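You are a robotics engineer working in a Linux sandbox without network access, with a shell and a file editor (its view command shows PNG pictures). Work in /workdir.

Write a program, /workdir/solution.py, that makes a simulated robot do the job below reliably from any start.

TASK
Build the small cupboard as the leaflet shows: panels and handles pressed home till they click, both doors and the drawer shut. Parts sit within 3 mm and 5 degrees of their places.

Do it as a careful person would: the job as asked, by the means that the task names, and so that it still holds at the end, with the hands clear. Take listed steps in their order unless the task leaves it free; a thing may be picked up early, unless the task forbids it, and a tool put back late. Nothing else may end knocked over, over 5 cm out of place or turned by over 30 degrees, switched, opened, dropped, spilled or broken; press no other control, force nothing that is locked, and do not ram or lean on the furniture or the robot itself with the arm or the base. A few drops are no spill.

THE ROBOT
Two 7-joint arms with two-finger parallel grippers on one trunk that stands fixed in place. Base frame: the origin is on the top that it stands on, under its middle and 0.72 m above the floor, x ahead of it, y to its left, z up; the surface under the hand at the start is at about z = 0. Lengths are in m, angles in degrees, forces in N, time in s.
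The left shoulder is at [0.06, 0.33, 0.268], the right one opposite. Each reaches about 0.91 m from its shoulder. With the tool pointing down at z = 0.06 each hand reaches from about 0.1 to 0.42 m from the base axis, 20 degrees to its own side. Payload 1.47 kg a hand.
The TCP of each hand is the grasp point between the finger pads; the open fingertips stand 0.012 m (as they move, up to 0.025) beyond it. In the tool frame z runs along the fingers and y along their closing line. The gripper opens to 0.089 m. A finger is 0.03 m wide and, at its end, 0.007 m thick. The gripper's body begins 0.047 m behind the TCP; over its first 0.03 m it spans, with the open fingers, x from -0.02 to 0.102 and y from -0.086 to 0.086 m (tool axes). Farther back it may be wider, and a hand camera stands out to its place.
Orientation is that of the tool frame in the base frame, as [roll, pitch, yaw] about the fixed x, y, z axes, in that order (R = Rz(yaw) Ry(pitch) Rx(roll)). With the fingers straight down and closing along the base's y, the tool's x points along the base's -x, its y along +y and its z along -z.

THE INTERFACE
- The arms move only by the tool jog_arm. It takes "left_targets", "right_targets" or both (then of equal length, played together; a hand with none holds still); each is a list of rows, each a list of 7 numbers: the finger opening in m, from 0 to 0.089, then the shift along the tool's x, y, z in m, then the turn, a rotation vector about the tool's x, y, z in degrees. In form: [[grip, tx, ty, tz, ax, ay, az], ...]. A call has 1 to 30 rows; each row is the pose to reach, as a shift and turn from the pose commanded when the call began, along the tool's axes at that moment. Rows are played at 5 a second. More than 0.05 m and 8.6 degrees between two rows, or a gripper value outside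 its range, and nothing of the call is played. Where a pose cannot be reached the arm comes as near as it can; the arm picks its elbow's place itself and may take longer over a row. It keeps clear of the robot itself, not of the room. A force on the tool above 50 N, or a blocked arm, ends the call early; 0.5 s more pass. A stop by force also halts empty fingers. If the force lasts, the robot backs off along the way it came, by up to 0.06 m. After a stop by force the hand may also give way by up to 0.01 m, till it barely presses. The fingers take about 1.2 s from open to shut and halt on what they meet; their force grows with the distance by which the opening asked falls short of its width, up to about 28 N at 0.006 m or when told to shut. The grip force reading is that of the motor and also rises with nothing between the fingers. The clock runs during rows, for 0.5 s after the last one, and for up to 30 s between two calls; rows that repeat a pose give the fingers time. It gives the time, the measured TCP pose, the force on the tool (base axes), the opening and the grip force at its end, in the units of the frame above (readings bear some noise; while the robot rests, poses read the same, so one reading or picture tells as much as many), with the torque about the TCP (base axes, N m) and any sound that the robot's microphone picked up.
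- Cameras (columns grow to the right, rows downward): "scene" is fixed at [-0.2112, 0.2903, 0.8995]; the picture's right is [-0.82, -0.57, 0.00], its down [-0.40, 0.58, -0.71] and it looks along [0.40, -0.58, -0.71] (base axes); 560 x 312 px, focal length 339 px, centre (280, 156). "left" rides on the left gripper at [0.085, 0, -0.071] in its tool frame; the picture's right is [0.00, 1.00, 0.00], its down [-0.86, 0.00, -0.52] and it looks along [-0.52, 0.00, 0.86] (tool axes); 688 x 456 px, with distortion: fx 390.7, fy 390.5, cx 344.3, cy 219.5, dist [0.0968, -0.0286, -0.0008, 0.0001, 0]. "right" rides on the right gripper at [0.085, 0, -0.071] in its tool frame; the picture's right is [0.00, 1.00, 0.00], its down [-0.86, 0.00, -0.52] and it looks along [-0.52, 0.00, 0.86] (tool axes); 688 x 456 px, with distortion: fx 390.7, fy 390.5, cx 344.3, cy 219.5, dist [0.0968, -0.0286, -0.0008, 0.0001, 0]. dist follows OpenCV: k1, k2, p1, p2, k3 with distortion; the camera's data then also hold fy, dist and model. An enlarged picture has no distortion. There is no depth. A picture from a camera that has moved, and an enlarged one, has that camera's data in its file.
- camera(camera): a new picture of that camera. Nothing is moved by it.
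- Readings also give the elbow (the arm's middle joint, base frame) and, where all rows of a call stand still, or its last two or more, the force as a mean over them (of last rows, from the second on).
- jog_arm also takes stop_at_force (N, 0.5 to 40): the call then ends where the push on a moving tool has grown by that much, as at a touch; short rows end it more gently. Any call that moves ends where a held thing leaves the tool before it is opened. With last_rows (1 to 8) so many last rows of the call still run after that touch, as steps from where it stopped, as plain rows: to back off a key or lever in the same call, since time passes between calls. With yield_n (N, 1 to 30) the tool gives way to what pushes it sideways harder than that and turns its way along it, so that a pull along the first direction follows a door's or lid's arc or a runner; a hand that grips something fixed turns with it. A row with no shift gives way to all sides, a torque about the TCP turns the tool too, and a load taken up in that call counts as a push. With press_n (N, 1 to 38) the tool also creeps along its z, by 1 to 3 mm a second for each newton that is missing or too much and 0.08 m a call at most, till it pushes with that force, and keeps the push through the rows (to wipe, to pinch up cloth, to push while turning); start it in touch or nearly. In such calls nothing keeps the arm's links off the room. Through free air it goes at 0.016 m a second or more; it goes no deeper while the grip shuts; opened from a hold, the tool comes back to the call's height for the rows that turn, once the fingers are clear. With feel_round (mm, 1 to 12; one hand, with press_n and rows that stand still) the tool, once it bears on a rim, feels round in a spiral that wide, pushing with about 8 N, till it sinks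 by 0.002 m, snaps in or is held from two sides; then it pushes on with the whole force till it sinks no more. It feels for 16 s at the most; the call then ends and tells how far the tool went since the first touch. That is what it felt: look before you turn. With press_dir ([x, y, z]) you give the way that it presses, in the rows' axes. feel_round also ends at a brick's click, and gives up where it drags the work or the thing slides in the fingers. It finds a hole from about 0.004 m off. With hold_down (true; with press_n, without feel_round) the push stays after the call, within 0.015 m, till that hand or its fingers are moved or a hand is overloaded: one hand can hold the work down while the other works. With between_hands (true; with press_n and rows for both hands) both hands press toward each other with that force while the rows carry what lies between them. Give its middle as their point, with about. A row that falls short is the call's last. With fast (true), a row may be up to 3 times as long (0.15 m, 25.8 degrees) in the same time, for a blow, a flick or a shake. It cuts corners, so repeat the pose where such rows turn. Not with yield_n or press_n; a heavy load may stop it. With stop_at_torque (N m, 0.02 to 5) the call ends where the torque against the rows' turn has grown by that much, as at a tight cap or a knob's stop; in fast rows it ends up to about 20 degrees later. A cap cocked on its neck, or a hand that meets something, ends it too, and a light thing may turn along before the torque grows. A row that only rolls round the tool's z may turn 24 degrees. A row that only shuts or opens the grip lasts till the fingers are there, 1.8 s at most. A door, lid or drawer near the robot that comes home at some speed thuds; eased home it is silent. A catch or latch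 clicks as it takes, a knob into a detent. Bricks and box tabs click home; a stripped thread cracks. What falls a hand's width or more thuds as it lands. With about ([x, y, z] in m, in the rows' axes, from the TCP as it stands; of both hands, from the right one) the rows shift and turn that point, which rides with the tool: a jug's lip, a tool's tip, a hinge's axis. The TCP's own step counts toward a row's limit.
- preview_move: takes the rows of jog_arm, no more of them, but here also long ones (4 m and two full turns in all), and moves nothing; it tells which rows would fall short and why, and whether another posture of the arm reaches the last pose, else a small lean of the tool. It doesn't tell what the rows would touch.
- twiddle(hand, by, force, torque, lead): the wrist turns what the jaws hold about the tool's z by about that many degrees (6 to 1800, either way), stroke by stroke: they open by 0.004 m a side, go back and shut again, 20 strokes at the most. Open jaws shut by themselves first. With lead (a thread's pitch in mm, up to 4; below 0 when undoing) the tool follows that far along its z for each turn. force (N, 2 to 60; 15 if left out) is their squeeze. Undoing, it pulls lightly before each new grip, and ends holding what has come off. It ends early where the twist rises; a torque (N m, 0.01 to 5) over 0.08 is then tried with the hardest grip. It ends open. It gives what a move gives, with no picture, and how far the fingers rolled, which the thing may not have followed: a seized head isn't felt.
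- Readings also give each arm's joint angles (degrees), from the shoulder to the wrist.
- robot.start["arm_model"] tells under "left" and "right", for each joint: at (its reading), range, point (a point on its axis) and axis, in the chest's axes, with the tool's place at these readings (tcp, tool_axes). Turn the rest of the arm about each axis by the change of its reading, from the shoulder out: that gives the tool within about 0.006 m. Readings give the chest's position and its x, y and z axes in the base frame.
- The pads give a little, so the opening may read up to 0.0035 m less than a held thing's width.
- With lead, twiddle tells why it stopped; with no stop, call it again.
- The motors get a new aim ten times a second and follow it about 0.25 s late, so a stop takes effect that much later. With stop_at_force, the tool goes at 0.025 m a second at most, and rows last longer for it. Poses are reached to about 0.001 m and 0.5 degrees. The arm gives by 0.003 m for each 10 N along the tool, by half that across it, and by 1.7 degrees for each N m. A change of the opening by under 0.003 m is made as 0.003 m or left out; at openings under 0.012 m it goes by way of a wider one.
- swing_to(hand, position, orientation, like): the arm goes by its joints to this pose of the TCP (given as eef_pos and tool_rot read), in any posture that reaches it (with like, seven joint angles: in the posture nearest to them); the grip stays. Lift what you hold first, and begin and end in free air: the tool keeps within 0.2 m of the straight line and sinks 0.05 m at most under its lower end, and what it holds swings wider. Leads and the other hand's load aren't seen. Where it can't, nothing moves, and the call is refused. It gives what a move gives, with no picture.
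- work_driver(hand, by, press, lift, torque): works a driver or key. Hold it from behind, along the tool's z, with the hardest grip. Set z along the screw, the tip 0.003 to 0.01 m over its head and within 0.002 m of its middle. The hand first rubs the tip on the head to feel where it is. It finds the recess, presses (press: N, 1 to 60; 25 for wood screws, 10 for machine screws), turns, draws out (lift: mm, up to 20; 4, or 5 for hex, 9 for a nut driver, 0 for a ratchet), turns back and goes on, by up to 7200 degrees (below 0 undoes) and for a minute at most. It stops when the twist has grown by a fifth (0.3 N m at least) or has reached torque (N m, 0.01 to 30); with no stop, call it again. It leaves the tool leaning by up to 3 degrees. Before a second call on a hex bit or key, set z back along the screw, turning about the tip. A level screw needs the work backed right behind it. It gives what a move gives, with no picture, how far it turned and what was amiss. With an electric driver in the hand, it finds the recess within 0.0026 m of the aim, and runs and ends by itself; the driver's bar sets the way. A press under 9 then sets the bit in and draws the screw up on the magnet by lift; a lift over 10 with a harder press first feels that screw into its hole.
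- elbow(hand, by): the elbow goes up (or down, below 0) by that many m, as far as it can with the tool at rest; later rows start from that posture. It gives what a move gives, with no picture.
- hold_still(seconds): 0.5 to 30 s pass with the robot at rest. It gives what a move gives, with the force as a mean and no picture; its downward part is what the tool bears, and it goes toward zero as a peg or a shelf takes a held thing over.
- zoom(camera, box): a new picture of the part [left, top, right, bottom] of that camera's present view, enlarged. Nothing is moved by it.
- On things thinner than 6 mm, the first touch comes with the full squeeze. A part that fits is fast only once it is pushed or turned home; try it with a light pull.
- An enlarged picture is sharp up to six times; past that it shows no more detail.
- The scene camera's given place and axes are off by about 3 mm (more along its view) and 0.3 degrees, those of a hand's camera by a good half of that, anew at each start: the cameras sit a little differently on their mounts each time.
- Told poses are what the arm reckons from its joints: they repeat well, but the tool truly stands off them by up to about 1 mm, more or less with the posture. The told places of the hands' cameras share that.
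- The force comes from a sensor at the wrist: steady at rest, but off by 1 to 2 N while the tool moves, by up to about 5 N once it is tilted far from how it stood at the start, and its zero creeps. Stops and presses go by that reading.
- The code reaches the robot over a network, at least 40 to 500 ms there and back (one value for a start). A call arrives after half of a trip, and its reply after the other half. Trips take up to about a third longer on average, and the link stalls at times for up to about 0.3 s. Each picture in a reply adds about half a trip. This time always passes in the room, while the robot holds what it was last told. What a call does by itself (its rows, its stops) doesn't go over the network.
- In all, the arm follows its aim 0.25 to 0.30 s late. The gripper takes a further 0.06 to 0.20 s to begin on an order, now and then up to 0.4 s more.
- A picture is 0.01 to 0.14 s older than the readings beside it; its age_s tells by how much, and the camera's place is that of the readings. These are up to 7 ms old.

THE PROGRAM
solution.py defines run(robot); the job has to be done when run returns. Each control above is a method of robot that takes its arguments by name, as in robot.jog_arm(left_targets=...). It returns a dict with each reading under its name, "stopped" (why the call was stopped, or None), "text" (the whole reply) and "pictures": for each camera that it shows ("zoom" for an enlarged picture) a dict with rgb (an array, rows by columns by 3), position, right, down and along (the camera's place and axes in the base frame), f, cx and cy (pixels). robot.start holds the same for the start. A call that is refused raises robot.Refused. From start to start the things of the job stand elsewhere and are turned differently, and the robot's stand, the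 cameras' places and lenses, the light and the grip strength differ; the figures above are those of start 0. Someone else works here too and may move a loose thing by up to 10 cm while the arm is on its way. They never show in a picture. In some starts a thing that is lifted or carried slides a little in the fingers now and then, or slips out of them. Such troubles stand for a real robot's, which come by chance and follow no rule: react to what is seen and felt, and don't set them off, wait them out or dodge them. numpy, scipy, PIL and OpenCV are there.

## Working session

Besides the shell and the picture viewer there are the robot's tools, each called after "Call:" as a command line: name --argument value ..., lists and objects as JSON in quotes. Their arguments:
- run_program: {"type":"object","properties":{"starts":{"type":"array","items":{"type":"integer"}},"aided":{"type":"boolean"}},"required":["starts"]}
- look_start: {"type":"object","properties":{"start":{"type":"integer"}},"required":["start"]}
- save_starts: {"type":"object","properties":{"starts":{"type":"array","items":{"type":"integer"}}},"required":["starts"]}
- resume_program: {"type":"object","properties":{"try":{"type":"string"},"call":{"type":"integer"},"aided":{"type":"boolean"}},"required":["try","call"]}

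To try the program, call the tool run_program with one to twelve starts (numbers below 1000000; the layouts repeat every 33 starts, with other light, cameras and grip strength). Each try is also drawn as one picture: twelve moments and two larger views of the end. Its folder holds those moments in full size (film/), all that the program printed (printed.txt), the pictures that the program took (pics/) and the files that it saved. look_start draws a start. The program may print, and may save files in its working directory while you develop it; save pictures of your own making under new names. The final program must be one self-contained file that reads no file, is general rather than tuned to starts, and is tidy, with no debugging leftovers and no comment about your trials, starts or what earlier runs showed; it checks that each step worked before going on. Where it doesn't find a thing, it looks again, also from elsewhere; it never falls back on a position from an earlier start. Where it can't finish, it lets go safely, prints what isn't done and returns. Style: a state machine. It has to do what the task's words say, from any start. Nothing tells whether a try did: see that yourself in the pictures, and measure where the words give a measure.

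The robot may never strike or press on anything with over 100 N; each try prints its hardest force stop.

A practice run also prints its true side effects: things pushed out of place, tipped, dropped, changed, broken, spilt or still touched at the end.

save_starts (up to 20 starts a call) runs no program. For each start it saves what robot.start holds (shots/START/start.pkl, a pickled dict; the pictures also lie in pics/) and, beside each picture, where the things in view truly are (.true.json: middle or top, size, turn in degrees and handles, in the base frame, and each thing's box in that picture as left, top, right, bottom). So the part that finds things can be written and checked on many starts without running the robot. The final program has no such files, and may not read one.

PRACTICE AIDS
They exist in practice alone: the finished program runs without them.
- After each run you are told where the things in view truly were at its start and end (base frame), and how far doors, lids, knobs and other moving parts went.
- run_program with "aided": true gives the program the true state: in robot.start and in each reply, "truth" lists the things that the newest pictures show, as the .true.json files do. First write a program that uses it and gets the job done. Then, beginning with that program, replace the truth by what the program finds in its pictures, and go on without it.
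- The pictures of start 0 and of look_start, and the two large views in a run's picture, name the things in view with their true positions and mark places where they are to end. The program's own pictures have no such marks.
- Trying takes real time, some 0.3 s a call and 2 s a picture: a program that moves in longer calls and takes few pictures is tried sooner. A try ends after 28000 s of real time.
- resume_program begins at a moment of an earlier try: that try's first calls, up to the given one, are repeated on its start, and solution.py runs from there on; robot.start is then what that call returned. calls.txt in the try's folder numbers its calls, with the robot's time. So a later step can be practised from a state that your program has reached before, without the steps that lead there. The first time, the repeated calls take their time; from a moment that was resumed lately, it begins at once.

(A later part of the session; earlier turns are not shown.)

View /workdir/runs/026_start104/film.png

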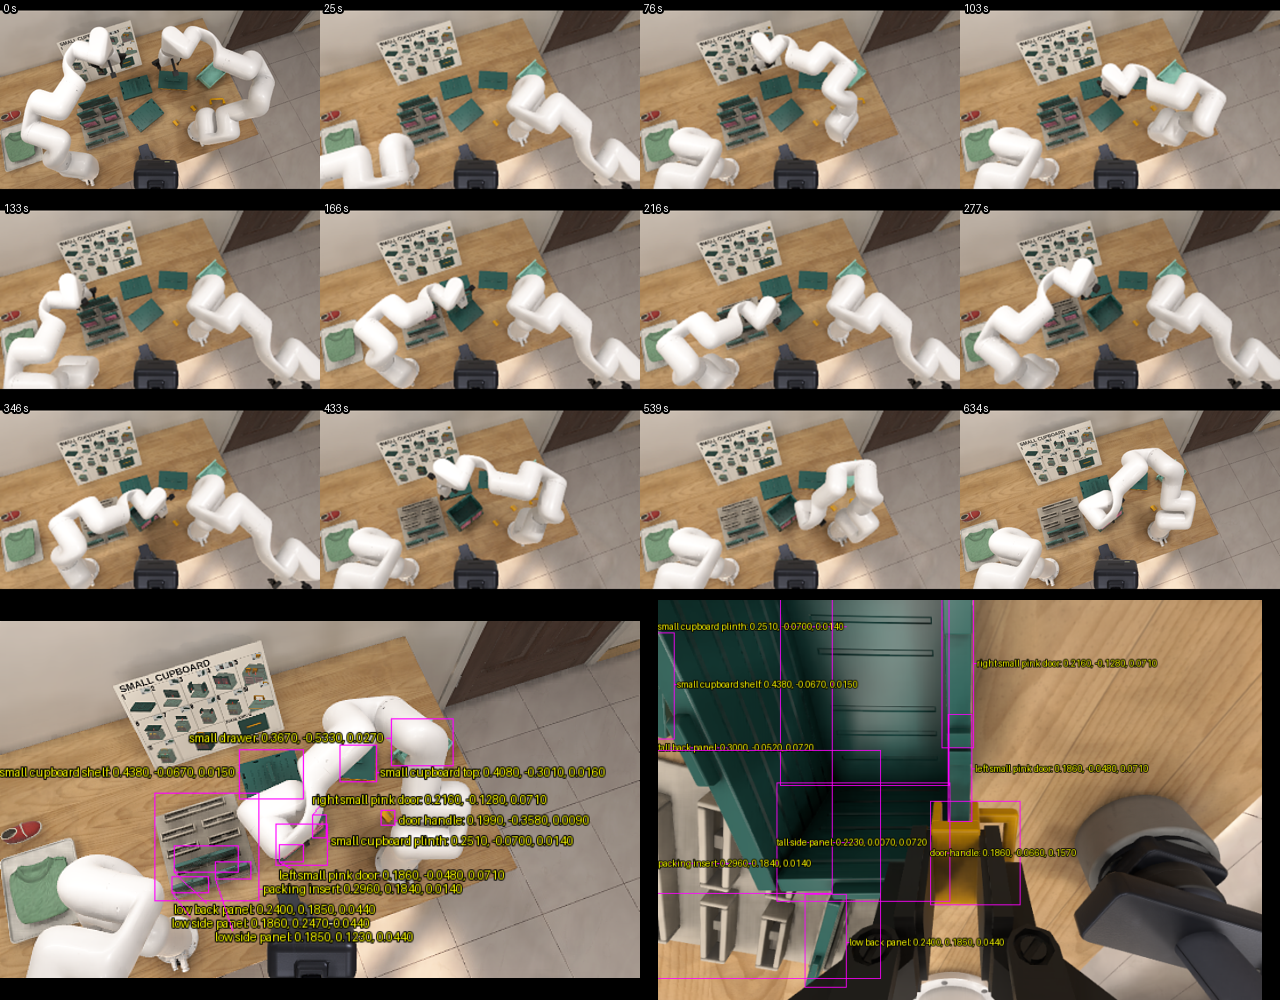

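```bash
cd /workdir; grep -v "cand\| press z" runs/026_start112/out.txt | cut -c1-170
```

```text
#31 t81 PLAN tall back left g0 cost 0.4 final True q [ -4   2   0 136   0  41  80] -> [ 54 -14   0 152   0  41  70]
  v11 calibrate [-0.1 -0.3  0. ] [0.  0.  0.1] q0.93 [ 0.4  1.1 -1.3 -1.4 -1.8 -1.5]
  v15 calibrate [-0.8  0.9  0. ] [ 0.   0.  -0.2] q0.95 [ 1.  -1.1 -0.5 -4.8  0.8 -0.3]
  v16 l observe insert [0.8 4.4 0. ] [0.  0.  0.5] q0.76 err [0.4 5.7] -0.1 
#57 t132 PLAN tall back left g0 cost 0.2 final True q [ -4   3   0 135   0  41  80] -> [ 54 -13   0 152   0  41  70]
  v17 l observe tall back [ 0.  -0.5  0. ] [ 3.2 -0.  -0.1] q1.00 err [0.2 3. ] -0.2 
   #72 l lower z113.9 F[-0.2  0.6  0.9] w9.9 row 9: F 
      h1.4 (0, 0)
The tall back is in. True
  v18 l observe cupboard [ 1.7 -0.1  0. ] [ 0.   0.  -0.1] q0.94 err [0.3 0.7] -0.3 
   truth: cup [-0.1 -0.7] -0.3 | tall back [ 0.3 51.9 72. ] y0 t0
#80 t174 PLAN tall side left g0 cost 0.1 final True q [  3  -7   0 147   0  40  88] -> [ 38 -15   0 154   0  41 -35]
  v19 l observe tall side [ 0.8 -2.7  0. ] [0.4 0.  0.1] q0.85 err [1.  0.9] -0.1 
   #96 l lower z114.1 F[-0.1  0.1  0.4] w9.9 row 9: F 
      h1.6 (0, 0)
The tall side is in. True
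  v20 l observe cupboard [0.8 0.1 0. ] [ 0.   0.  -0.3] q0.89 err [0.1 1.1] 0.4 
   truth: cup [ 0.2 -1. ] 0.4 | tall side [-82.7   0.4  72. ] y-179 t0
#105 t223 PLAN tall side left g0 cost 0.1 final True q [-14  -3   0 142   0  40  70] -> [ 67 -30   0 165   0  44  -6]
  v21 l observe tall side [ 0.4 -3.1  0. ] [ 0.2 -0.   0. ] q0.99 err [0.1 0.7] -0.1 
   #120 l lower z113.8 F[-0.7  0.5  0.8] w9.9 row 9: F 
      h1.0 (0, 0)
The tall side is in. True
  v22 l observe cupboard [0.4 0.1 0. ] [0.  0.  0.4] q0.89 err [0.2 0.2] 0.8 
   truth: cup [-0.1 -0.2] 0.8 | tall side [81.7 -0.2 72. ] y-180 t0 | tall side [-82.   -0.8  72. ] y-179 t0
#128 t267 PLAN left door left g0 cost 0.2 final True q [-17 -12   0 152   0  39  67] -> [ 38 -30   0 166   0  44  54]
  v23 l observe left door [ 3.6 -5.   0. ] [-0.8 -0.  -0. ] q0.66 err [ 3.4 -1.3] -0.1 
  v24 l observe left door [-3.6  0.7  0. ] [ 0.3 -0.   0.1] q0.73 err [-0.2 -0.8] -0.0 
   #146 l lower z115.0 F[-0.4  0.7  0.6] w9.9 row 7: F 
      h5.1 (0, 0)
   #147 l lower z114.5 F[-0.2  0.7 -0.2] w9.9 row 3: F 
      h4.6 (0, 0)
   #148 l lower z110.1 F[-0.6  0.9  1.2] w9.9 row 6: F 
      h0.2 (0, 0)
The left door is in. 0.0
  v25 l observe cupboard [-0.1 -0.2  0. ] [0.  0.  0.2] q0.80 err [ 0.1 -0. ] -0.0 
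   truth: cup [-0.1  0. ] -0.0 | left pink [-44.3 -52.8  71. ] y0 t0
#154 t314 PLAN right door left g0 cost 0.3 final True q [  3 -18   0 157   0  40  88] -> [ 56 -42   0 172   0  49  72]
  v26 l observe right door [ 0.3 -3.4  0. ] [0.2 0.  0.1] q0.76 err [0.6 0.4] -0.1 
   #169 l lower z110.7 F[-0.4  0.9  0.8] w9.9 row 10: F 
      h0.2 (0, 0)
The right door is in. 0.0
  v27 l observe cupboard [-0.1  0.3  0. ] [0. 0. 0.] q0.89 err [0.  0.3] -0.0 
   truth: cup [ 0.  -0.3] -0.0 | left pink [-43.3 -53.1  71. ] y0 t0 | right pin [ 43.1 -52.9  71. ] y0 t0
#175 t356 PLAN door handle left g6 cost 2.6 final True q [73 39  0 94 28 58 53] -> [ 59 -45   0 172 -31  50 -84]
  v28 l observe door handle [0.3 5.7 0. ] [ 0.   0.  -0.4] q0.96 err [ 0.3 -0.6] 0.2 
   #190 l fit_clip z163.2 F[ 0.1  0.2 -0.1] w16.3  
   #191 l fit_clip z143.5 F[ 0.   0.  -0.3] w16.3  
   #192 l fit_clip z141.3 F[0.1 0.1 0.1] w16.3  
   #193 l fit_clip z140.8 F[0.1 0.  0.5] w16.3 row 3: F 
   #200 l fit_clip z139.3 F[ 0.3 -0.2 -0. ] w40.0  
   #201 l fit_clip z183.2 F[ 0.4 -0.1 -0.2] w40.0  
The door handle is in. True
  v29 l observe cupboard [ 0.4 -0.5  0. ] [0.  0.  0.2] q0.95 err [0.8 0.7] 0.2 
   truth: cup [-0.5 -0.9] 0.2 | door hand [-25.6 -60.3 112. ] y0 t0
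#204 t408 PLAN door handle right g10 cost 3.8 final False q [  53  -10  -30  167  165  -21 -161] -> [ 35   8   0 146   0  25  -9]
  v30 r observe door handle [-4.2 -0.6  0. ] [ 0.   0.  -2.2] q0.97 err [ 0.2 -1.4] -0.1 
   REFUSED swing_to it found no way there; nothing moved
   REFUSED swing_to it found no way there; nothing moved
   #225 r put_down z42.9 F[0.  0.5 0.4] w36.0  
   #226 r put_down z30.0 F[0.1 0.4 1.2] w36.0 row 9: F 
#228 t474 PLAN door handle left g5 cost 0.2 final True q [ 54  28   0 112   0  38   9] -> [  52  -44    0  169    0   55 -111]
  v31 l observe door handle [ 0.8 -0.4  0. ] [ 0.   0.  -0.3] q0.99 err [ 0.7 -0.2] -0.3 
   #250 l fit_clip z158.9 F[0.2 0.3 0.2] w16.3  
   #251 l fit_clip z158.6 F[0.2 0.2 0. ] w16.3  
   #252 l fit_clip z139.0 F[0.1 0.1 0.1] w16.3  
   #253 l fit_clip z137.0 F[0.  0.5 0.1] w16.3  
   #254 l fit_clip z136.2 F[-0.3  0.5  0.5] w16.3 row 3: F 
   #261 l fit_clip z132.8 F[0.1 0.3 0.6] w39.7  
   #262 l fit_clip z183.1 F[-0.1  0.4 -0.3] w39.7  
The door handle is in. True
  v32 l observe cupboard [-0.6 -0.   0. ] [0.  0.  0.1] q0.95 err [0.2 0.7] 0.3 
   truth: cup [ 0.1 -0.7] 0.3 | door hand [-25.6 -60.3 112. ] y0 t0 | door hand [ 26.3 -60.6 112. ] y0 t0
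#265 t544 PLAN shelf left g0 cost 0.1 final True q [ 68  17   0 128   0  34 -42] -> [ 51 -32   0 156   0  55 -22]
  v33 l observe shelf [-1.9  1.   0. ] [0. 0. 0.] q0.79 err [-0.7  1.7] -0.1 
   #279 l lower z172.3 F[ 0.9 -0.4 -2.2] w12.0 row 9: F 
      h2.0 (0, 0)
The shelf is in. True
  v34 l observe cupboard [ 0.5 -0.3  0. ] [ 0.  0. -0.] q0.96 err [0.6 0.4] 0.3 
   truth: cup [-0.5 -0.6] 0.3 | shelf [  0.   0. 137.] y0 t0
#289 t587 PLAN low back left g0 cost 0.2 final True q [-10 -19   0 168   0  31  74] -> [ 55 -22   0 145   0  56  71]
  v35 l observe low back [ 0.  -1.4  0. ] [2.4 0.  0.1] q1.00 err [-0.4  1.3] -0.0 
   #304 l lower z189.9 F[0.1 1.  0.3] w9.9 row 9: F 
      h0.4 (0, 0)
The low back is in. True
  v36 l observe cupboard [ 0.2 -0.2  0. ] [0.  0.  0.2] q0.86 err [0.8 0.3] 0.5 
   truth: cup [-0.7 -0.5] 0.5 | low back  [  0.3  51.9 171. ] y0 t0
#313 t630 PLAN low side right g0 cost 0.3 final True q [ 72  53   0  64   0  62 -12] -> [ 60  12   0 108   0  59 -46]
  v37 r observe insert [ 1.1 -4.4  0. ] [0.  0.  0.2] q0.93 err [ 0.6 -0.7] 0.0 
#322 t653 PLAN low side right g0 cost 0.3 final True q [ 72  52   0  65   0  61 -12] -> [ 60  12   0 108   0  59 -46]
  v38 r observe cupboard [ 0.7 -1.   0. ] [ 0.   0.  -0.3] q0.80 err [ 1.5 -0.8] 0.1 
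#324 t658 PLAN low side right g0 cost 0.1 final True q [ 72  52   0  65   0  61 -12] -> [ 60  12   0 108   0  59 -45]
  v39 r observe low side [-1.5 -0.7  0. ] [-0.3 -0.  -0.2] q1.00 err [-0.6 -1.2] -0.2 
   #340 r lower z190.2 F[0.8 0.9 1.2] w9.9 row 9: F 
      h0.5 (0, 0)
The low side is in. True
  v40 r observe cupboard [-0.1  0.4  0. ] [ 0.   0.  -0.3] q0.73 err [ 0.5 -0. ] -0.2 
   truth: cup [-0.5 -0.1] -0.2 | low side  [-82.3  -0.3 171. ] y0 t0
#349 t710 PLAN low side left g0 cost 0.8 final True q [-50 -30  30 173  25  36  39] -> [ 68 -39   0 157   0  62  -6]
  v41 l observe insert [-1.1  1.6  0. ] [ 0.   0.  -0.1] q0.93 err [-0.5  0.9] -0.1 
#355 t729 PLAN low side left g0 cost 0.4 final True q [-28 -27   0 173   0  33  56] -> [ 68 -39   0 157   0  62  -6]
  v42 l observe cupboard [-0.5  0.9  0. ] [0.  0.  0.4] q0.86 err [-0.   0.9] 0.3 
#357 t734 PLAN low side left g0 cost 0.2 final True q [-28 -27   0 173   0  33  56] -> [ 68 -38   0 156   0  61  -5]
  v43 l observe low side [ 0.2 -0.6  0. ] [ 0.2 -0.   0.1] q1.00 err [0.3 0.2] 0.0 
   #376 l lower z195.0 F[-0.1  0.2 -0.4] w9.9 row 7: F 
      h5.2 (0, 0)
   #377 l lower z190.5 F[0.  0.8 0.8] w9.9 row 6: F 
      h0.7 (0, 0)
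The low side is in. True
  v44 l observe cupboard [0.1 0.1 0. ] [0.  0.  0.1] q0.82 err [0.1 0.9] 0.4 
   truth: cup [ 0.1 -0.9] 0.4 | low side  [ 82.3   0.3 171. ] y-180 t0 | low side  [-82.3  -0.3 171. ] y0 t0
#386 t784 PLAN top left g0 cost 0.1 final True q [ 37  18   0 128   0  33 -49] -> [ 51 -36   0 147   0  69  68]
  v45 l observe top [-1.   0.6  0. ] [ 0.   0.  -0.1] q1.00 err [-0.8 -0.5] -0.3 
   #401 l lower z244.0 F[ 1.6  1.7 -2.1] w22.1 row 7: F 
      h4.4 (0, 0)
   #402 l lower z240.2 F[0.2 0.8 0.4] w22.1 row 6: F 
      h0.6 (0, 0)
The top is in. True
  v46 l observe cupboard [0.6 0.2 0. ] [ 0.   0.  -0.1] q0.92 err [0.4 0.2] 0.4 
   truth: cup [-0.4 -0.3] 0.4 | top [  0.  -0. 214.] y0 t0
#412 t833 PLAN carrying handle right g8 cost 3.6 final False q [ -89    8    0  162 -132  -30   15] -> [ 24  15   0 133  78 104 117]
  v47 r observe carrying handle [-3.1 -0.2 -1.9] [ 0.   0.2 -0. ] q0.46 err [-0.7 -0.4] 0.6 NOT SEEN
Trouble: the carrying handle was not where it had been.
#432 t877 PLAN carrying handle right g8 cost 3.6 final False q [ -89    8    0  162 -133  -30   15] -> [ 24  15   0 133  78 104 117]
  v51 r observe carrying handle [ 0.4 -0.1 -0.7] [ 0.  -0.4  0.1] q0.50 err [-0.3 -0.5] 0.2 NOT SEEN
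Trouble: the carrying handle was not where it had been.
#450 t913 PLAN carrying handle right g8 cost 3.6 final False q [ -89    8    0  162 -133  -30   15] -> [ 24  15   0 133  78 104 117]
  v55 r observe carrying handle [ 4.7 -0.1 -0.5] [ 0.   0.7 -0.1] q0.51 err [ 4.4 -0.4] 1.3 
   REFUSED swing_to it found no way there; nothing moved
   REFUSED swing_to it found no way there; nothing moved
   #467 r put_down z260.4 F[ 1.9 -0.6 -1. ] w12.0  
   #468 r put_down z243.8 F[ 1.8 -0.7 -0.5] w12.0 row 11: F 
#470 t961 PLAN carrying handle left g0 cost 0.1 final True q [ 54 -28   0 137   0  70  71] -> [ 51 -37   0 142   0  75  68]
  v56 l observe carrying handle [-5.8 -4.7  0. ] [0.  0.  2.1] q0.86 err [-0.1  0.7] -0.5 
  v57 l observe carrying handle [ 0.1 -0.1  0. ] [0. 0. 0.] q0.88 err [-0.1  0.6] -0.5 
   #490 l lower z274.2 F[0.  0.5 0.5] w12.0 row 9: F 
      h1.4 (0, 0)
The carrying handle is in. True
  v58 l observe cupboard [0.  0.3 0. ] [0. 0. 0.] q0.85 err [0.5 0.4] 0.4 
   truth: cup [-0.3 -0.5] 0.4 | carrying  [  0.  -0. 243.] y0 t0
#501 t1014 PLAN drawer right g1 cost 2.5 final True q [ 10  19   0 119  -7  64 -12] -> [64 28  0 82 18 86 44]
  v59 r observe cupboard [ 1.1 -0.7  0. ] [ 0.   0.  -0.6] q0.74 err [ 1.6 -0.3] -0.2 
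#509 t1036 PLAN drawer right g1 cost 2.3 final True q [ 10  19   0 119  -7  64 -12] -> [64 28  0 82 18 86 45]
  v60 r observe drawer [-0.2 -0.6  0. ] [0.  0.  0.3] q0.91 err [-0.5 -0.5] 0.8 
   #525 r slide_drawer z206.4 F[ 0.3 -1.  -1.2] w8.0  
   #526 r slide_drawer z206.9 F[-0.2  2.5  0.6] w8.0  
   #527 r slide_drawer z205.8 F[ 0.4 -0.2  0. ] w24.3  
   #528 r slide_drawer z251.1 F[ 0.3 -0.8 -0.1] w24.3  
   #541 l poke z190.5 F[-0.2  0.7  0.6] w0.0  
The drawer is in. True
  v61 r observe cupboard [-7.6 -5.   0. ] [ 0.   0.  -5.8] q0.20 err [  1.4 -64.9] -1.0 NOT SEEN
  v62 r observe cupboard [-2.5 -8.8  0. ] [ 0.   0.  -2.5] q0.18 err [  2.9 -68.5] 2.3 NOT SEEN
Trouble: the cupboard was not where it had been.
END calls 594 clock 1290 real 2060 cpu 201 views 73
```

View /workdir/runs/026_start112/film.png

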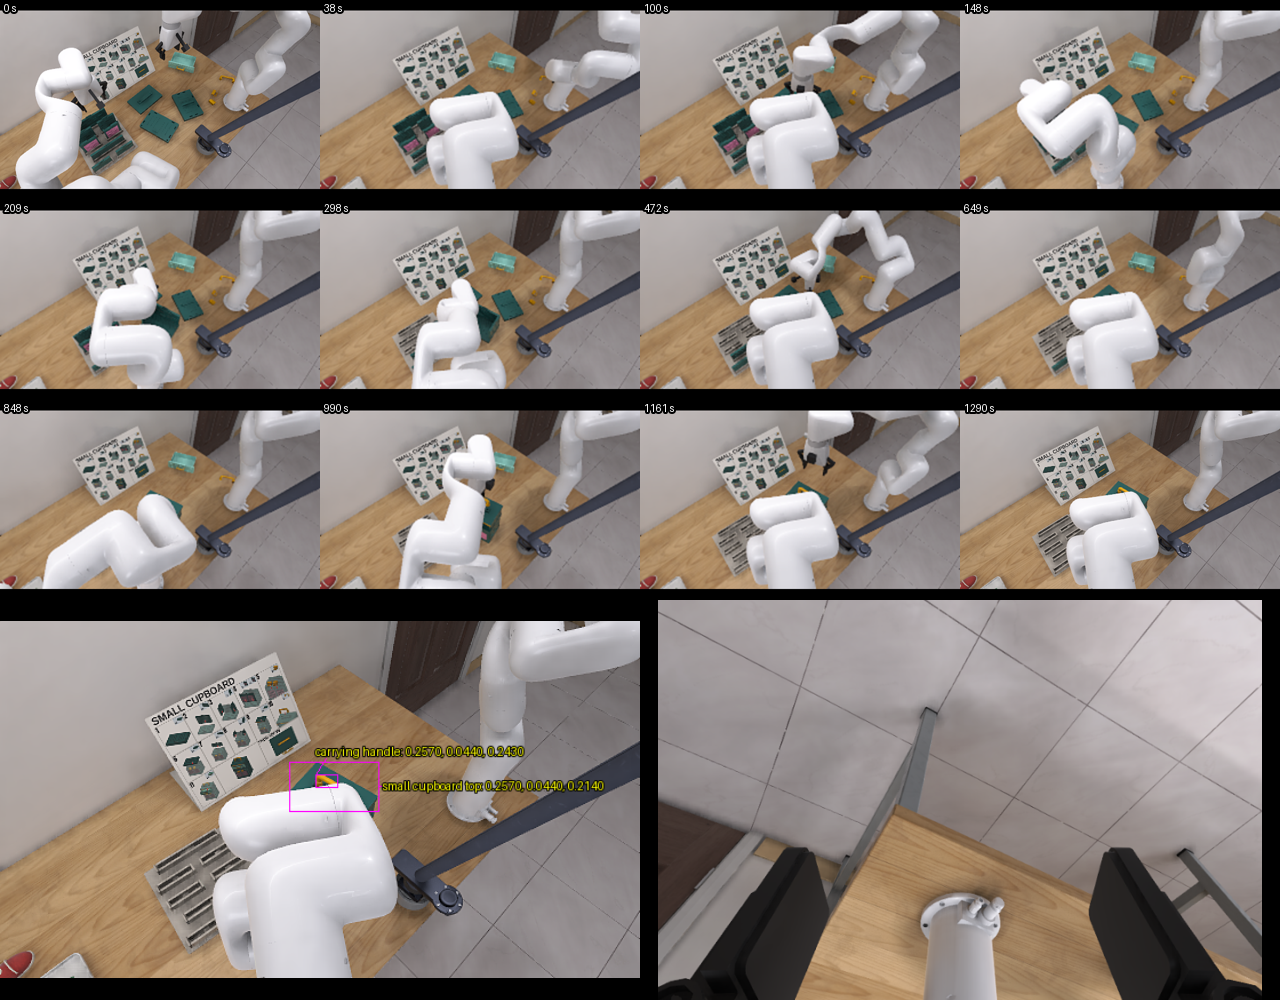

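```bash
cd /workdir; grep -v "cand\| press z" runs/026_start125/out.txt | cut -c1-170; echo ======; grep -v " press z" runs/026_start101/out.txt | cut -c1-200 | tail -n +28
```

```text
#31 t80 PLAN tall back left g3 cost 0.4 final True q [  0  -9   0 149   0  40 -76] -> [ 65   0   0 137   0  42 -87]
  v11 calibrate [-0.2 -0.3  0. ] [ 0.  0. -0.] q0.90 [ 0.2  0.4 -0.7 -0.9  0.7  0.1]
  v15 calibrate [0.3 0.4 0. ] [0.  0.  0.1] q0.90 [ 0.2  0.2  0.4 -0.1 -1.1 -0.8]
  v16 l observe insert [-0.4  7.1  0. ] [0. 0. 0.] q0.82 err [-0.2  7.1] -0.3 
#56 t128 PLAN tall back left g3 cost 0.2 final True q [  0  -8   0 148   0  40 -77] -> [ 65   0   0 137   0  42 -87]
  v17 l observe tall back [-0.  -0.5  0. ] [ 3.2 -0.  -0.1] q1.00 err [-0.4  3.7] -0.3 
   #69 l lower z113.5 F[-0.1  0.4  0.4] w10.1 row 10: F 
      h0.8 (0, 0)
The tall back is in. True
  v18 l observe cupboard [-0.6  0.7  0. ] [0.  0.  0.3] q0.89 err [-0.3  1.2] 0.7 
   truth: cup [ 0.8 -0.9] 0.7 | tall back [-0.5 51.9 72. ] y0 t0
#77 t168 PLAN tall side left g3 cost 0.1 final True q [ 11 -14   0 154   0  40 -64] -> [ 52  -8   0 146   0  41  -9]
  v19 l observe tall side [-0.2 -2.6  0. ] [ 0.2 -0.   0.1] q1.00 err [-0.9  1.5] -0.2 
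   #92 l lower z114.1 F[-0.3 -0.3  0.1] w10.1 row 9: F 
      h1.3 (0, 0)
The tall side is in. True
  v20 l observe cupboard [-0.2 -0.5  0. ] [ 0.   0.  -0.8] q0.80 err [-0.5  0.6] -0.1 
   truth: cup [ 0.7 -0.3] -0.1 | tall side [-81.8   0.2  72. ] y0 t0
#100 t212 PLAN tall side left g3 cost 0.1 final True q [-10 -21   0 160   0  41 -86] -> [ 77  -7   0 145   0  41  14]
  v21 l observe tall side [-0.1 -2.3 -0. ] [0.4 0.  0.1] q0.96 err [-0.4  1.1] -0.2 
   #116 l lower z113.5 F[-0.5  0.2  0.6] w10.1 row 9: F 
      h1.1 (0, 0)
The tall side is in. True
  v22 l observe cupboard [-0.7 -0.5  0. ] [ 0.   0.  -0.2] q0.77 err [0.2 0.6] -0.3 
   truth: cup [ 0.1 -0.6] -0.3 | tall side [81.8 -0.2 72. ] y0 t0 | tall side [-81.8   0.2  72. ] y0 t0
#124 t259 PLAN left door left g0 cost 0.3 final True q [ -9 -35   0 170   0  45  94] -> [ 57 -19   0 158   0  41  84]
  v23 l observe left door [ 3.6 -4.2  0. ] [-0.7  0.   0. ] q0.64 err [3.5 0.5] -0.2 
   #139 l lower z118.9 F[-0.1  0.4  0.3] w10.1 row 6: F 
      h8.2 (0, 0)
  v24 look_across [-3.8 -1.5 -1.1] [ 0.  -0.1  0. ] q0.94
  v25 l observe cupboard [-0.2  0.1  0. ] [0. 0. 0.] q0.74 err [-0.   0.7] -0.3 
   #158 l lower z110.8 F[-0.4  0.1  0.6] w10.1 row 10: F 
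      h-1.0 (0, 0)
The left door is in. 0.0
  v26 l observe cupboard [-0.3  0.3  0. ] [ 0.   0.  -0.2] q0.78 err [-0.3  1. ] -0.5 
   truth: cup [ 0.7 -0.7] -0.5 | left pink [-42.4 -52.5  71. ] y0 t0
#164 t337 PLAN right door left g3 cost 0.2 final True q [ 16 -25   0 163   0  41 -59] -> [ 73 -18   0 157   0  41 -80]
  v27 l observe right door [-4.1 -3.6  0. ] [-0.4  0.   0.1] q0.66 err [-4.9  0.5] -0.2 
   #178 l lower z118.3 F[-0.4  0.1  0.4] w10.1 row 6: F 
      h7.9 (0, 0)
  v28 look_across [-2.  -0.   0.6] [-0.  -0.3 -0. ] q0.94
  v29 l observe cupboard [ 0.5 -0.7  0. ] [0.  0.  0.7] q0.78 err [0.2 0.3] 0.2 
   #197 l lower z118.5 F[-0.6  0.2  0.5] w10.1 row 5: F 
      h8.7 (0, 0)
   #199 l lower z118.4 F[-0.4 -0.1  0.5] w10.1 row 5: F 
      h8.6 (0, 1.3)
   #202 l lower z118.6 F[-0.3  0.   0.1] w10.1 row 5: F 
      h8.8 (0, -1.3)
   #205 l lower z118.6 F[-0.5  0.   0.5] w10.1 row 5: F 
      h8.8 (1.5, 0)
   #208 l lower z118.4 F[-0.6  0.   0.1] w10.1 row 5: F 
      h8.6 (-1.5, 0)
  v30 look_across [ 0.8 -0.3 -0.3] [0. 0. 0.] q0.85
  v31 l observe cupboard [-0.   0.1  0. ] [ 0.  0. -0.] q0.78 err [0.2 0.4] 0.2 
   #227 l lower z118.4 F[-0.5  0.3  0.5] w10.1 row 6: F 
      h8.6 (0, 0)
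   #230 l lower z118.3 F[-0.4  0.2  0.2] w10.1 row 5: F 
      h8.5 (0, 1.3)
   #233 l lower z118.6 F[-0.6  0.2  0. ] w10.1 row 5: F 
      h8.8 (0, -1.3)
   #236 l lower z118.4 F[-0.8  0.1  0.4] w10.1 row 6: F 
      h8.6 (1.5, 0)
   #239 l lower z118.1 F[-0.7  0.1  0.1] w10.1 row 5: F 
      h8.3 (-1.5, 0)
  v32 look_across [ 0.7 -0.2 -0.1] [ 0.  -0.1  0. ] q0.91
  v33 l observe cupboard [ 0.1 -0.3  0. ] [0. 0. 0.] q0.71 err [0.3 0.2] 0.2 
   #259 l lower z118.2 F[-0.3 -0.2  0.3] w10.1 row 5: F 
      h8.4 (0, 0)
   #262 l lower z118.3 F[-0.6  0.2  0.8] w10.1 row 5: F 
      h8.5 (0, 1.3)
   #265 l lower z118.2 F[-0.4  0.   0. ] w10.1 row 6: F 
      h8.4 (0, -1.3)
   #268 l lower z118.5 F[-0.7  0.3  0.6] w10.1 row 5: F 
      h8.7 (1.5, 0)
   #271 l lower z118.4 F[-0.7  0.   0.5] w10.1 row 5: F 
      h8.6 (-1.5, 0)
Trouble: the right door does not go into its seat.
   #278 l put_down z120.2 F[-0.2 -0.1 -0.3] w10.1  
   #280 l lower z114.9 F[-0.8 -0.1  0.5] w10.1 row 4: F 
      h11.1 (0, 0)
   #283 l lower z115.3 F[-0.6 -0.1  0.5] w10.1 row 4: F 
      h11.5 (0, 1.3)
   #285 l lower z115.1 F[-0.7 -0.1  0.5] w10.1 row 4: F 
      h11.3 (0, -1.3)
  v34 look_across [ 5.2  1.8 -1.7] [ 0. -0. -0.] q0.75
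   #299 l put_down z121.7 F[-0.5  0.1 -0.6] w10.1  
   #302 l lower z114.8 F[-0.6  0.1  0.3] w10.1 row 5: F 
      h9.2 (0, 0)
   #305 l lower z115.5 F[-0.6  0.2  0.6] w10.1 row 4: F 
      h10.0 (0, 1.3)
   #307 l lower z115.1 F[-0.5  0.3  0.3] w10.1 row 4: F 
      h9.5 (0, -1.3)
   #310 l lower z115.4 F[-0.4  0.2  0.5] w10.1 row 4: F 
      h9.9 (1.5, 0)
   #313 l lower z115.0 F[-0.7  0.4  0.4] w10.1 row 5: F 
      h9.5 (-1.5, 0)
Trouble: the right door does not go into its pocket.
   #317 l put_down z121.7 F[-0.3  0.2 -0.6] w10.1  
   #320 l lower z115.0 F[-0.4  0.5  0.6] w10.1 row 5: F 
      h9.4 (0, 0)
   #323 l lower z115.2 F[-0.6  0.   0.5] w10.1 row 5: F 
      h9.7 (0, 1.3)
   #325 l lower z114.9 F[ 0.1  0.2 -0.6] w10.1 row 4: F 
      h9.3 (0, -1.3)
  v35 look_across [0.6 1.8 0.1] [-0.   0.1 -0. ] q0.74
   #338 l put_down z121.6 F[ 0.1  0.  -0.7] w10.1  
   #340 l lower z115.2 F[-0.2  0.2  0.5] w10.1 row 5: F 
      h9.7 (0, 0)
   #343 l lower z115.2 F[-0.1  0.4  0.2] w10.1 row 5: F 
      h9.7 (0, 1.3)
   #345 l lower z115.1 F[-0.2  0.1  0.4] w10.1 row 4: F 
      h9.5 (0, -1.3)
   #347 l lower z115.1 F[-0.1  0.1  0.1] w10.1 row 4: F 
      h9.6 (1.5, 0)
   #349 l lower z114.9 F[-0.2  0.2  0.3] w10.1 row 5: F 
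      h9.3 (-1.5, 0)
Trouble: the right door does not go into its pocket.
   #353 l put_down z121.7 F[-0.1 -0.1 -0.4] w10.1  
   #355 l lower z115.0 F[0.  0.2 0.4] w10.1 row 5: F 
      h9.4 (0, 0)
   #358 l lower z115.0 F[-0.3 -0.1  0.4] w10.1 row 5: F 
      h9.4 (0, 1.3)
   #361 l lower z115.2 F[0.1 0.5 0.2] w10.1 row 5: F 
      h9.6 (0, -1.3)
  v36 look_across [ 0.1  1.9 -0. ] [-0.   0.1 -0. ] q0.74
   #375 l put_down z121.5 F[ 0.   0.4 -0.6] w10.1  
   #378 l lower z114.9 F[-0.1  0.6  0.4] w10.1 row 5: F 
      h9.3 (0, 0)
   #381 l lower z115.1 F[-0.3  0.4  0. ] w10.1 row 4: F 
      h9.6 (0, 1.3)
   #384 l lower z115.2 F[-0.4  0.2  0.7] w10.1 row 5: F 
      h9.6 (0, -1.3)
   #386 l lower z115.0 F[ 0.1  0.3 -0.3] w10.1 row 5: F 
      h9.4 (1.5, 0)
   #389 l lower z114.9 F[-0.3  0.3  0.4] w10.1 row 5: F 
      h9.3 (-1.5, 0)
Trouble: the right door does not go into its pocket.
END calls 390 clock 735 real 1288 cpu 75 views 37
======
  v24 l observe cupboard [ 0.1 -0.   0. ] [ 0.  0. -0.] q0.95 err [-0.4  0.3] -0.1 
   #137 l feel z149.9 F[-0.3  0.6  0.5] w9.9 row 25: F 
  v25 look_across [ -0.5   0.  -14.2] [-0.   0.1 -0. ] q0.94
  v26 l observe cupboard [0.  0.7 0. ] [ 0.  0. -0.] q0.92 err [-0.4  1. ] -0.2 
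   #161 l lower z150.0 F[-0.2  0.3  0.6] w9.9 row 7: F 
      h5.7 (0, 0)
   #162 l lower z149.9 F[0.2 0.5 0.5] w9.9 row 4: F 
      h5.6 (0, 0)
   #163 l lower z149.9 F[0.3 0.4 0.6] w9.9 row 4: F 
      h5.6 (0, 0)
Trouble: the tall side does not go into its seat.
   #175 l put_down z154.2 F[-0.1  0.2 -0.2] w9.9  
   #178 l lower z146.5 F[-0.3  0.2  0.6] w9.9 row 5: F 
      h8.2 (0, 0)
   #181 l lower z135.4 F[-0.3  0.3  0.5] w9.9 row 11: F 
      h-2.9 (0, 1.3)
#183 t389 PLAN tall side left g3 cost 0.1 final True q [-10  -8   0 148   0  40 -73] -> [ 28   1   0 135   0  42 -60]
  v27 l observe tall side [ 0.2 -2.6  0. ] [0.  0.  0.1] q0.99 err [1.  1.2] 0.1 
   #197 l lower z113.9 F[-0.1  0.2  0.6] w9.9 row 9: F 
      h1.2 (0, 0)
The tall side is in. True
  v28 l observe cupboard [ 0.3 -0.9  0. ] [0.  0.  0.2] q0.91 err [-0.1  1.1] 0.0 
   truth: cup [ 0.1 -1.1] 0.0 | tall side [-82.    0.4  72. ] y0 t0
#205 t430 PLAN tall side left g0 cost 0.1 final True q [-30 -11   0 151   0  40  86] -> [ 44 -23   0 160   0  42 -44]
  v29 l observe tall side [0.4 0.  0. ] [-0.  -0.   0.2] q1.00 err [1.5 0.9] 0.1 
   #221 l lower z113.9 F[-0.2  0.4  0.4] w9.9 row 9: F 
      h1.5 (0, 0)
The tall side is in. True
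  v30 l observe cupboard [-0.4  0.2  0. ] [0.  0.  0.1] q0.88 err [-0.5  0.2] 0.2 
   truth: cup [ 0.5 -0.2] 0.2 | tall side [82.  -0.4 72. ] y-180 t0 | tall side [-82.   -0.6  72. ] y0 t0
#229 t474 PLAN left door left g0 cost 0.1 final True q [-30 -23   0 161   0  41  86] -> [ 24  -8   0 147   0  40  25]
  v31 l observe left door [ 0.2 -0.7  0. ] [-0.4 -0.   0.2] q0.58 err [1.2 0.4] 0.1 
   #246 l lower z110.3 F[-0.4  0.1  0.7] w9.9 row 10: F 
      h0.2 (0, 0)
The left door is in. 0.0
  v32 l observe cupboard [-0.1  0.1  0. ] [ 0.   0.  -0.1] q0.96 err [-0.6  0.4] 0.1 
   truth: cup [ 0.6 -0.4] 0.1 | left pink [-42.9 -53.3  71. ] y0 t0
#252 t516 PLAN right door left g0 cost 0.2 final True q [ -7 -18   0 158   0  40 109] -> [ 31 -24   0 161   0  42  33]
  v33 l observe right door [-0.1 -0.4  0. ] [-0.2 -0.   0.3] q0.94 err [ 0.2 -0. ] 0.3 
   #262 l bring z265.1 F[0.  0.5 0.5] w0.0 stopped: the held thing left the tool; the commanded pose is now the m 
Trouble: the right door slipped out of the fingers.
  v35 cand 
  v37 cand 0.32 right  431,265,116t90 | 0.29 right  521,297,-97t90 | 0.28 right  473,255,173t90 | 0.12 right  520,308,116t90 | 0.05 right  427,304,-90t90
  v42 cand 0.51 right  294,777,86t90 | 0.45 right  354,828,-1t90 | 0.42 right  395,771,-91t90 | 0.24 right  393,769,85t90 | 0.23 right  352,730,-2t90
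  v43 cand 0.40 right  299,742,96t90 | 0.32 right  394,738,-91t90 | 0.19 right  353,802,179t90 | 0.15 right  396,748,93t90
  v44 cand 0.35 right  373,698,-169t90 | 0.10 right  389,703,28t90 | 0.08 right  359,793,-161t90
  v49 cand 0.47 right  353,727,179t90 | 0.45 right  355,824,-1t90 | 0.41 right  396,771,-91t90 | 0.23 right  356,826,175t90 | 0.23 right  352,727,-2t90
  v50 cand 0.39 right  378,696,-165t90 | 0.29 right  335,718,125t90 | 0.14 right  355,791,-168t90 | 0.13 right  377,696,15t90
  v51 cand 0.39 right  377,696,-166t90 | 0.31 right  325,719,117t90 | 0.15 right  356,791,-170t90 | 0.13 right  378,697,17t90
Trouble: the right door is not to be found.
  v53 cand 
  v55 cand 0.12 right  433,262,112t90 | 0.11 right  519,302,-66t90 | 0.08 right  500,236,-148t90 | 0.01 right  522,303,112t90 | -0.01 right  433,263,-65t90
  v60 cand 0.52 right  295,776,85t90 | 0.47 right  356,828,-1t90 | 0.38 right  396,766,-92t90 | 0.27 right  356,828,175t90 | 0.25 right  393,767,85t90
  v61 cand 0.39 right  300,742,97t90 | 0.34 right  394,741,-90t90 | 0.19 right  354,800,175t90 | 0.12 right  363,707,7t90
  v62 cand 0.38 right  379,697,-164t90 | 0.13 right  355,791,-168t90 | 0.10 right  378,696,17t90
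  v67 cand 0.46 right  297,770,89t90 | 0.44 right  355,824,-1t90 | 0.41 right  396,771,-91t90 | 0.24 right  356,826,175t90 | 0.23 right  396,768,89t90
  v68 cand 0.42 right  352,703,180t90 | 0.37 right  301,739,100t90 | 0.18 right  353,802,179t90 | 0.16 right  354,703,1t90
Trouble: the right door is not to be found.
  v70 cand 
  v72 cand 0.32 right  432,265,116t90 | 0.30 right  521,297,-97t90 | 0.28 right  473,255,173t90 | 0.11 right  520,309,116t90 | 0.05 right  427,302,-89t90
  v77 cand 0.51 right  295,775,85t90 | 0.47 right  355,827,-2t90 | 0.42 right  394,766,-95t90 | 0.27 right  356,828,175t90 | 0.25 right  394,767,85t90
  v78 cand 0.41 right  296,745,91t90 | 0.34 right  394,740,-90t90 | 0.18 right  354,799,175t90 | 0.15 right  352,703,0t90
  v79 cand 0.38 right  379,696,-164t90 | 0.30 right  333,717,122t90 | 0.14 right  355,791,-168t90 | 0.11 right  384,701,24t90
  v84 cand 0.47 right  297,770,90t90 | 0.44 right  355,825,-1t90 | 0.43 right  396,772,-91t90 | 0.26 right  356,826,175t90 | 0.23 right  396,768,88t90
  v85 cand 0.39 right  300,741,97t90 | 0.38 right  394,752,-91t90 | 0.18 right  353,801,179t90 | 0.15 right  353,702,1t90
Trouble: the right door is not to be found.
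END calls 472 clock 961 real 1468 cpu 127 views 86
```

```bash
cd /workdir; grep -v " press z" runs/026_start101/out.txt | cut -c1-200 | sed -n 8,28p; cat dev/lg.py; ls runs/026_start101/film runs/026_start101 | head -50
```

```text
  v7 cand 0.94 top 478,-126,-90 | 0.73 top 480,-126,89
#38 t95 PLAN tall back left g3 cost 0.3 final True q [-20  -1   0 140   0  40 -83] -> [ 41  -4   0 142   0  41  42]
  v11 calibrate [-0.4 -0.3  0. ] [ 0.  0. -0.] q0.93 [-0.7  0.7 -0.6 -1.8  0.6  0.9]
  v15 calibrate [-0.3 -0.2  0. ] [ 0.   0.  -0.1] q0.94 [ 1.2 -0.9  1.7  3.   0.5 -0.8]
  v16 l observe insert [-0.   2.9  0. ] [ 0.  0. -0.] q0.79 err [-0.   0.8] -0.0 NOT SEEN
  v17 l observe insert [-0.   2.5  0. ] [ 0.   0.  -0.1] q0.84 err [-0.   0.4] -0.1 
#69 t159 PLAN tall back left g3 cost 0.1 final True q [-20  -1   0 140   0  40 -83] -> [ 41  -4   0 142   0  41  42]
  v18 l observe tall back [-0.2 -0.   0. ] [0.  0.  0.1] q1.00 err [0.  0.3] 0.0 
   #83 l lower z114.5 F[-0.3  0.1  0.4] w9.9 row 9: F 
      h1.4 (0, 0)
The tall back is in. True
  v19 l observe cupboard [-0.2 -0.1  0. ] [0. 0. 0.] q0.95 err [-0.5  0.5] -0.2 
   truth: cup [ 0.5 -0.4] -0.2 | tall back [-0.1 52.  72. ] y-180 t0
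#91 t202 PLAN tall side left g3 cost 0.1 final True q [-10  -8   0 148   0  40 -73] -> [ 28   1   0 135   0  42 -60]
  v20 l observe tall side [0.4 0.1 0. ] [ 0.1  0.  -0. ] q0.99 err [0.7 0.3] -0.1 
   #103 l feel z150.1 F[0.2 0.3 0.4] w9.9 row 22: F 
  v21 look_across [-1.7  0.4 -4.4] [ 0.  -0.1 -0. ] q0.66
  v22 l observe cupboard [ 0.  -0.2  0. ] [0. 0. 0.] q0.93 err [-0.5  0.3] -0.1 
   #120 l feel z149.9 F[-0.1  0.4  0.3] w9.9 row 23: F 
  v23 look_across [  0.1  -0.2 -12.8] [-0.   0.1  0. ] q0.66
  v24 l observe cupboard [ 0.1 -0.   0. ] [ 0.  0. -0.] q0.95 err [-0.4  0.3] -0.1 
exec(open('/workdir/dev/dv.py').read())
KINDS={k.name:k for k in list(globals().values()) if isinstance(k,Kind)}
def d6(T): return '%s %s'%(T[:3,3]*1000,np.degrees(rotation_vector(T)))
def load(run):
    d=sorted(glob.glob(f'/workdir/runs/{run}*'))[0]; L=pickle.load(open(d+'/log.pkl','rb'))
    return L
def V(e):
    P=e['told']; p=dict(rgb=cv2.imdecode(e['png'],1),position=P[:3,3],right=P[:3,0],down=P[:3,1],along=P[:3,2],f=e['f'],cx=e['centre'][0]+.5,cy=e['centre'][1]+.5)
    v=View(p,Lens(e['lens'][0].copy(),e['lens'][1]),moved(finger_solids(e['width']),e['pose']),np.zeros((0,16))); v.blind|=cv2.imdecode(e['blind'],0)>0
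    return v
def cup(e):
    return next(T for n,T in e['things'] if n in('cupboard','plinth')), [(KINDS[n],T) for n,T in e['members']]
def pic(e,over=True):
    v=V(e); im=v.rgb[:,:,::-1].copy()
    if over:
        for n,T in e['things']:
            sh=joined(cup(e)[1]) if n=='cupboard' else KINDS[n].shape
            if n not in('leaflet','insert'): draw(v,sh,T,im=im,colour=(255,128,0))
        if e['load']: draw(v,joined([(KINDS[n],T) for n,T in e['members']]) if e['load'][0]=='cupboard' else KINDS[e['load'][0]].shape,e['pose']@e['load'][1],im=im)
    return im
if __name__=='__main__' and len(sys.argv)>2:
    L=load(sys.argv[1]); idx=[int(a) for a in sys.argv[4:]]
    sheet([pic(L[abs(i)],i>=0) for i in idx],int(sys.argv[2]),float(sys.argv[3]),labels=['%d %s'%(i,L[abs(i)]['who'][-1]) for i in idx])
runs/026_start101:
calls.txt
film
film.png
log.pkl
out.txt
pics
printed.txt
solution.py
state_183.pkl
state_205.pkl
state_229.pkl
state_252.pkl
state_262.pkl
state_335.pkl
state_38.pkl
state_399.pkl
state_69.pkl
state_91.pkl

runs/026_start101/film:
00_0s.png
01_35s.png
02_86s.png
03_123s.png
04_178s.png
05_222s.png
06_315s.png
07_393s.png
08_538s.png
09_748s.png
10_839s.png
11_961s.png
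```

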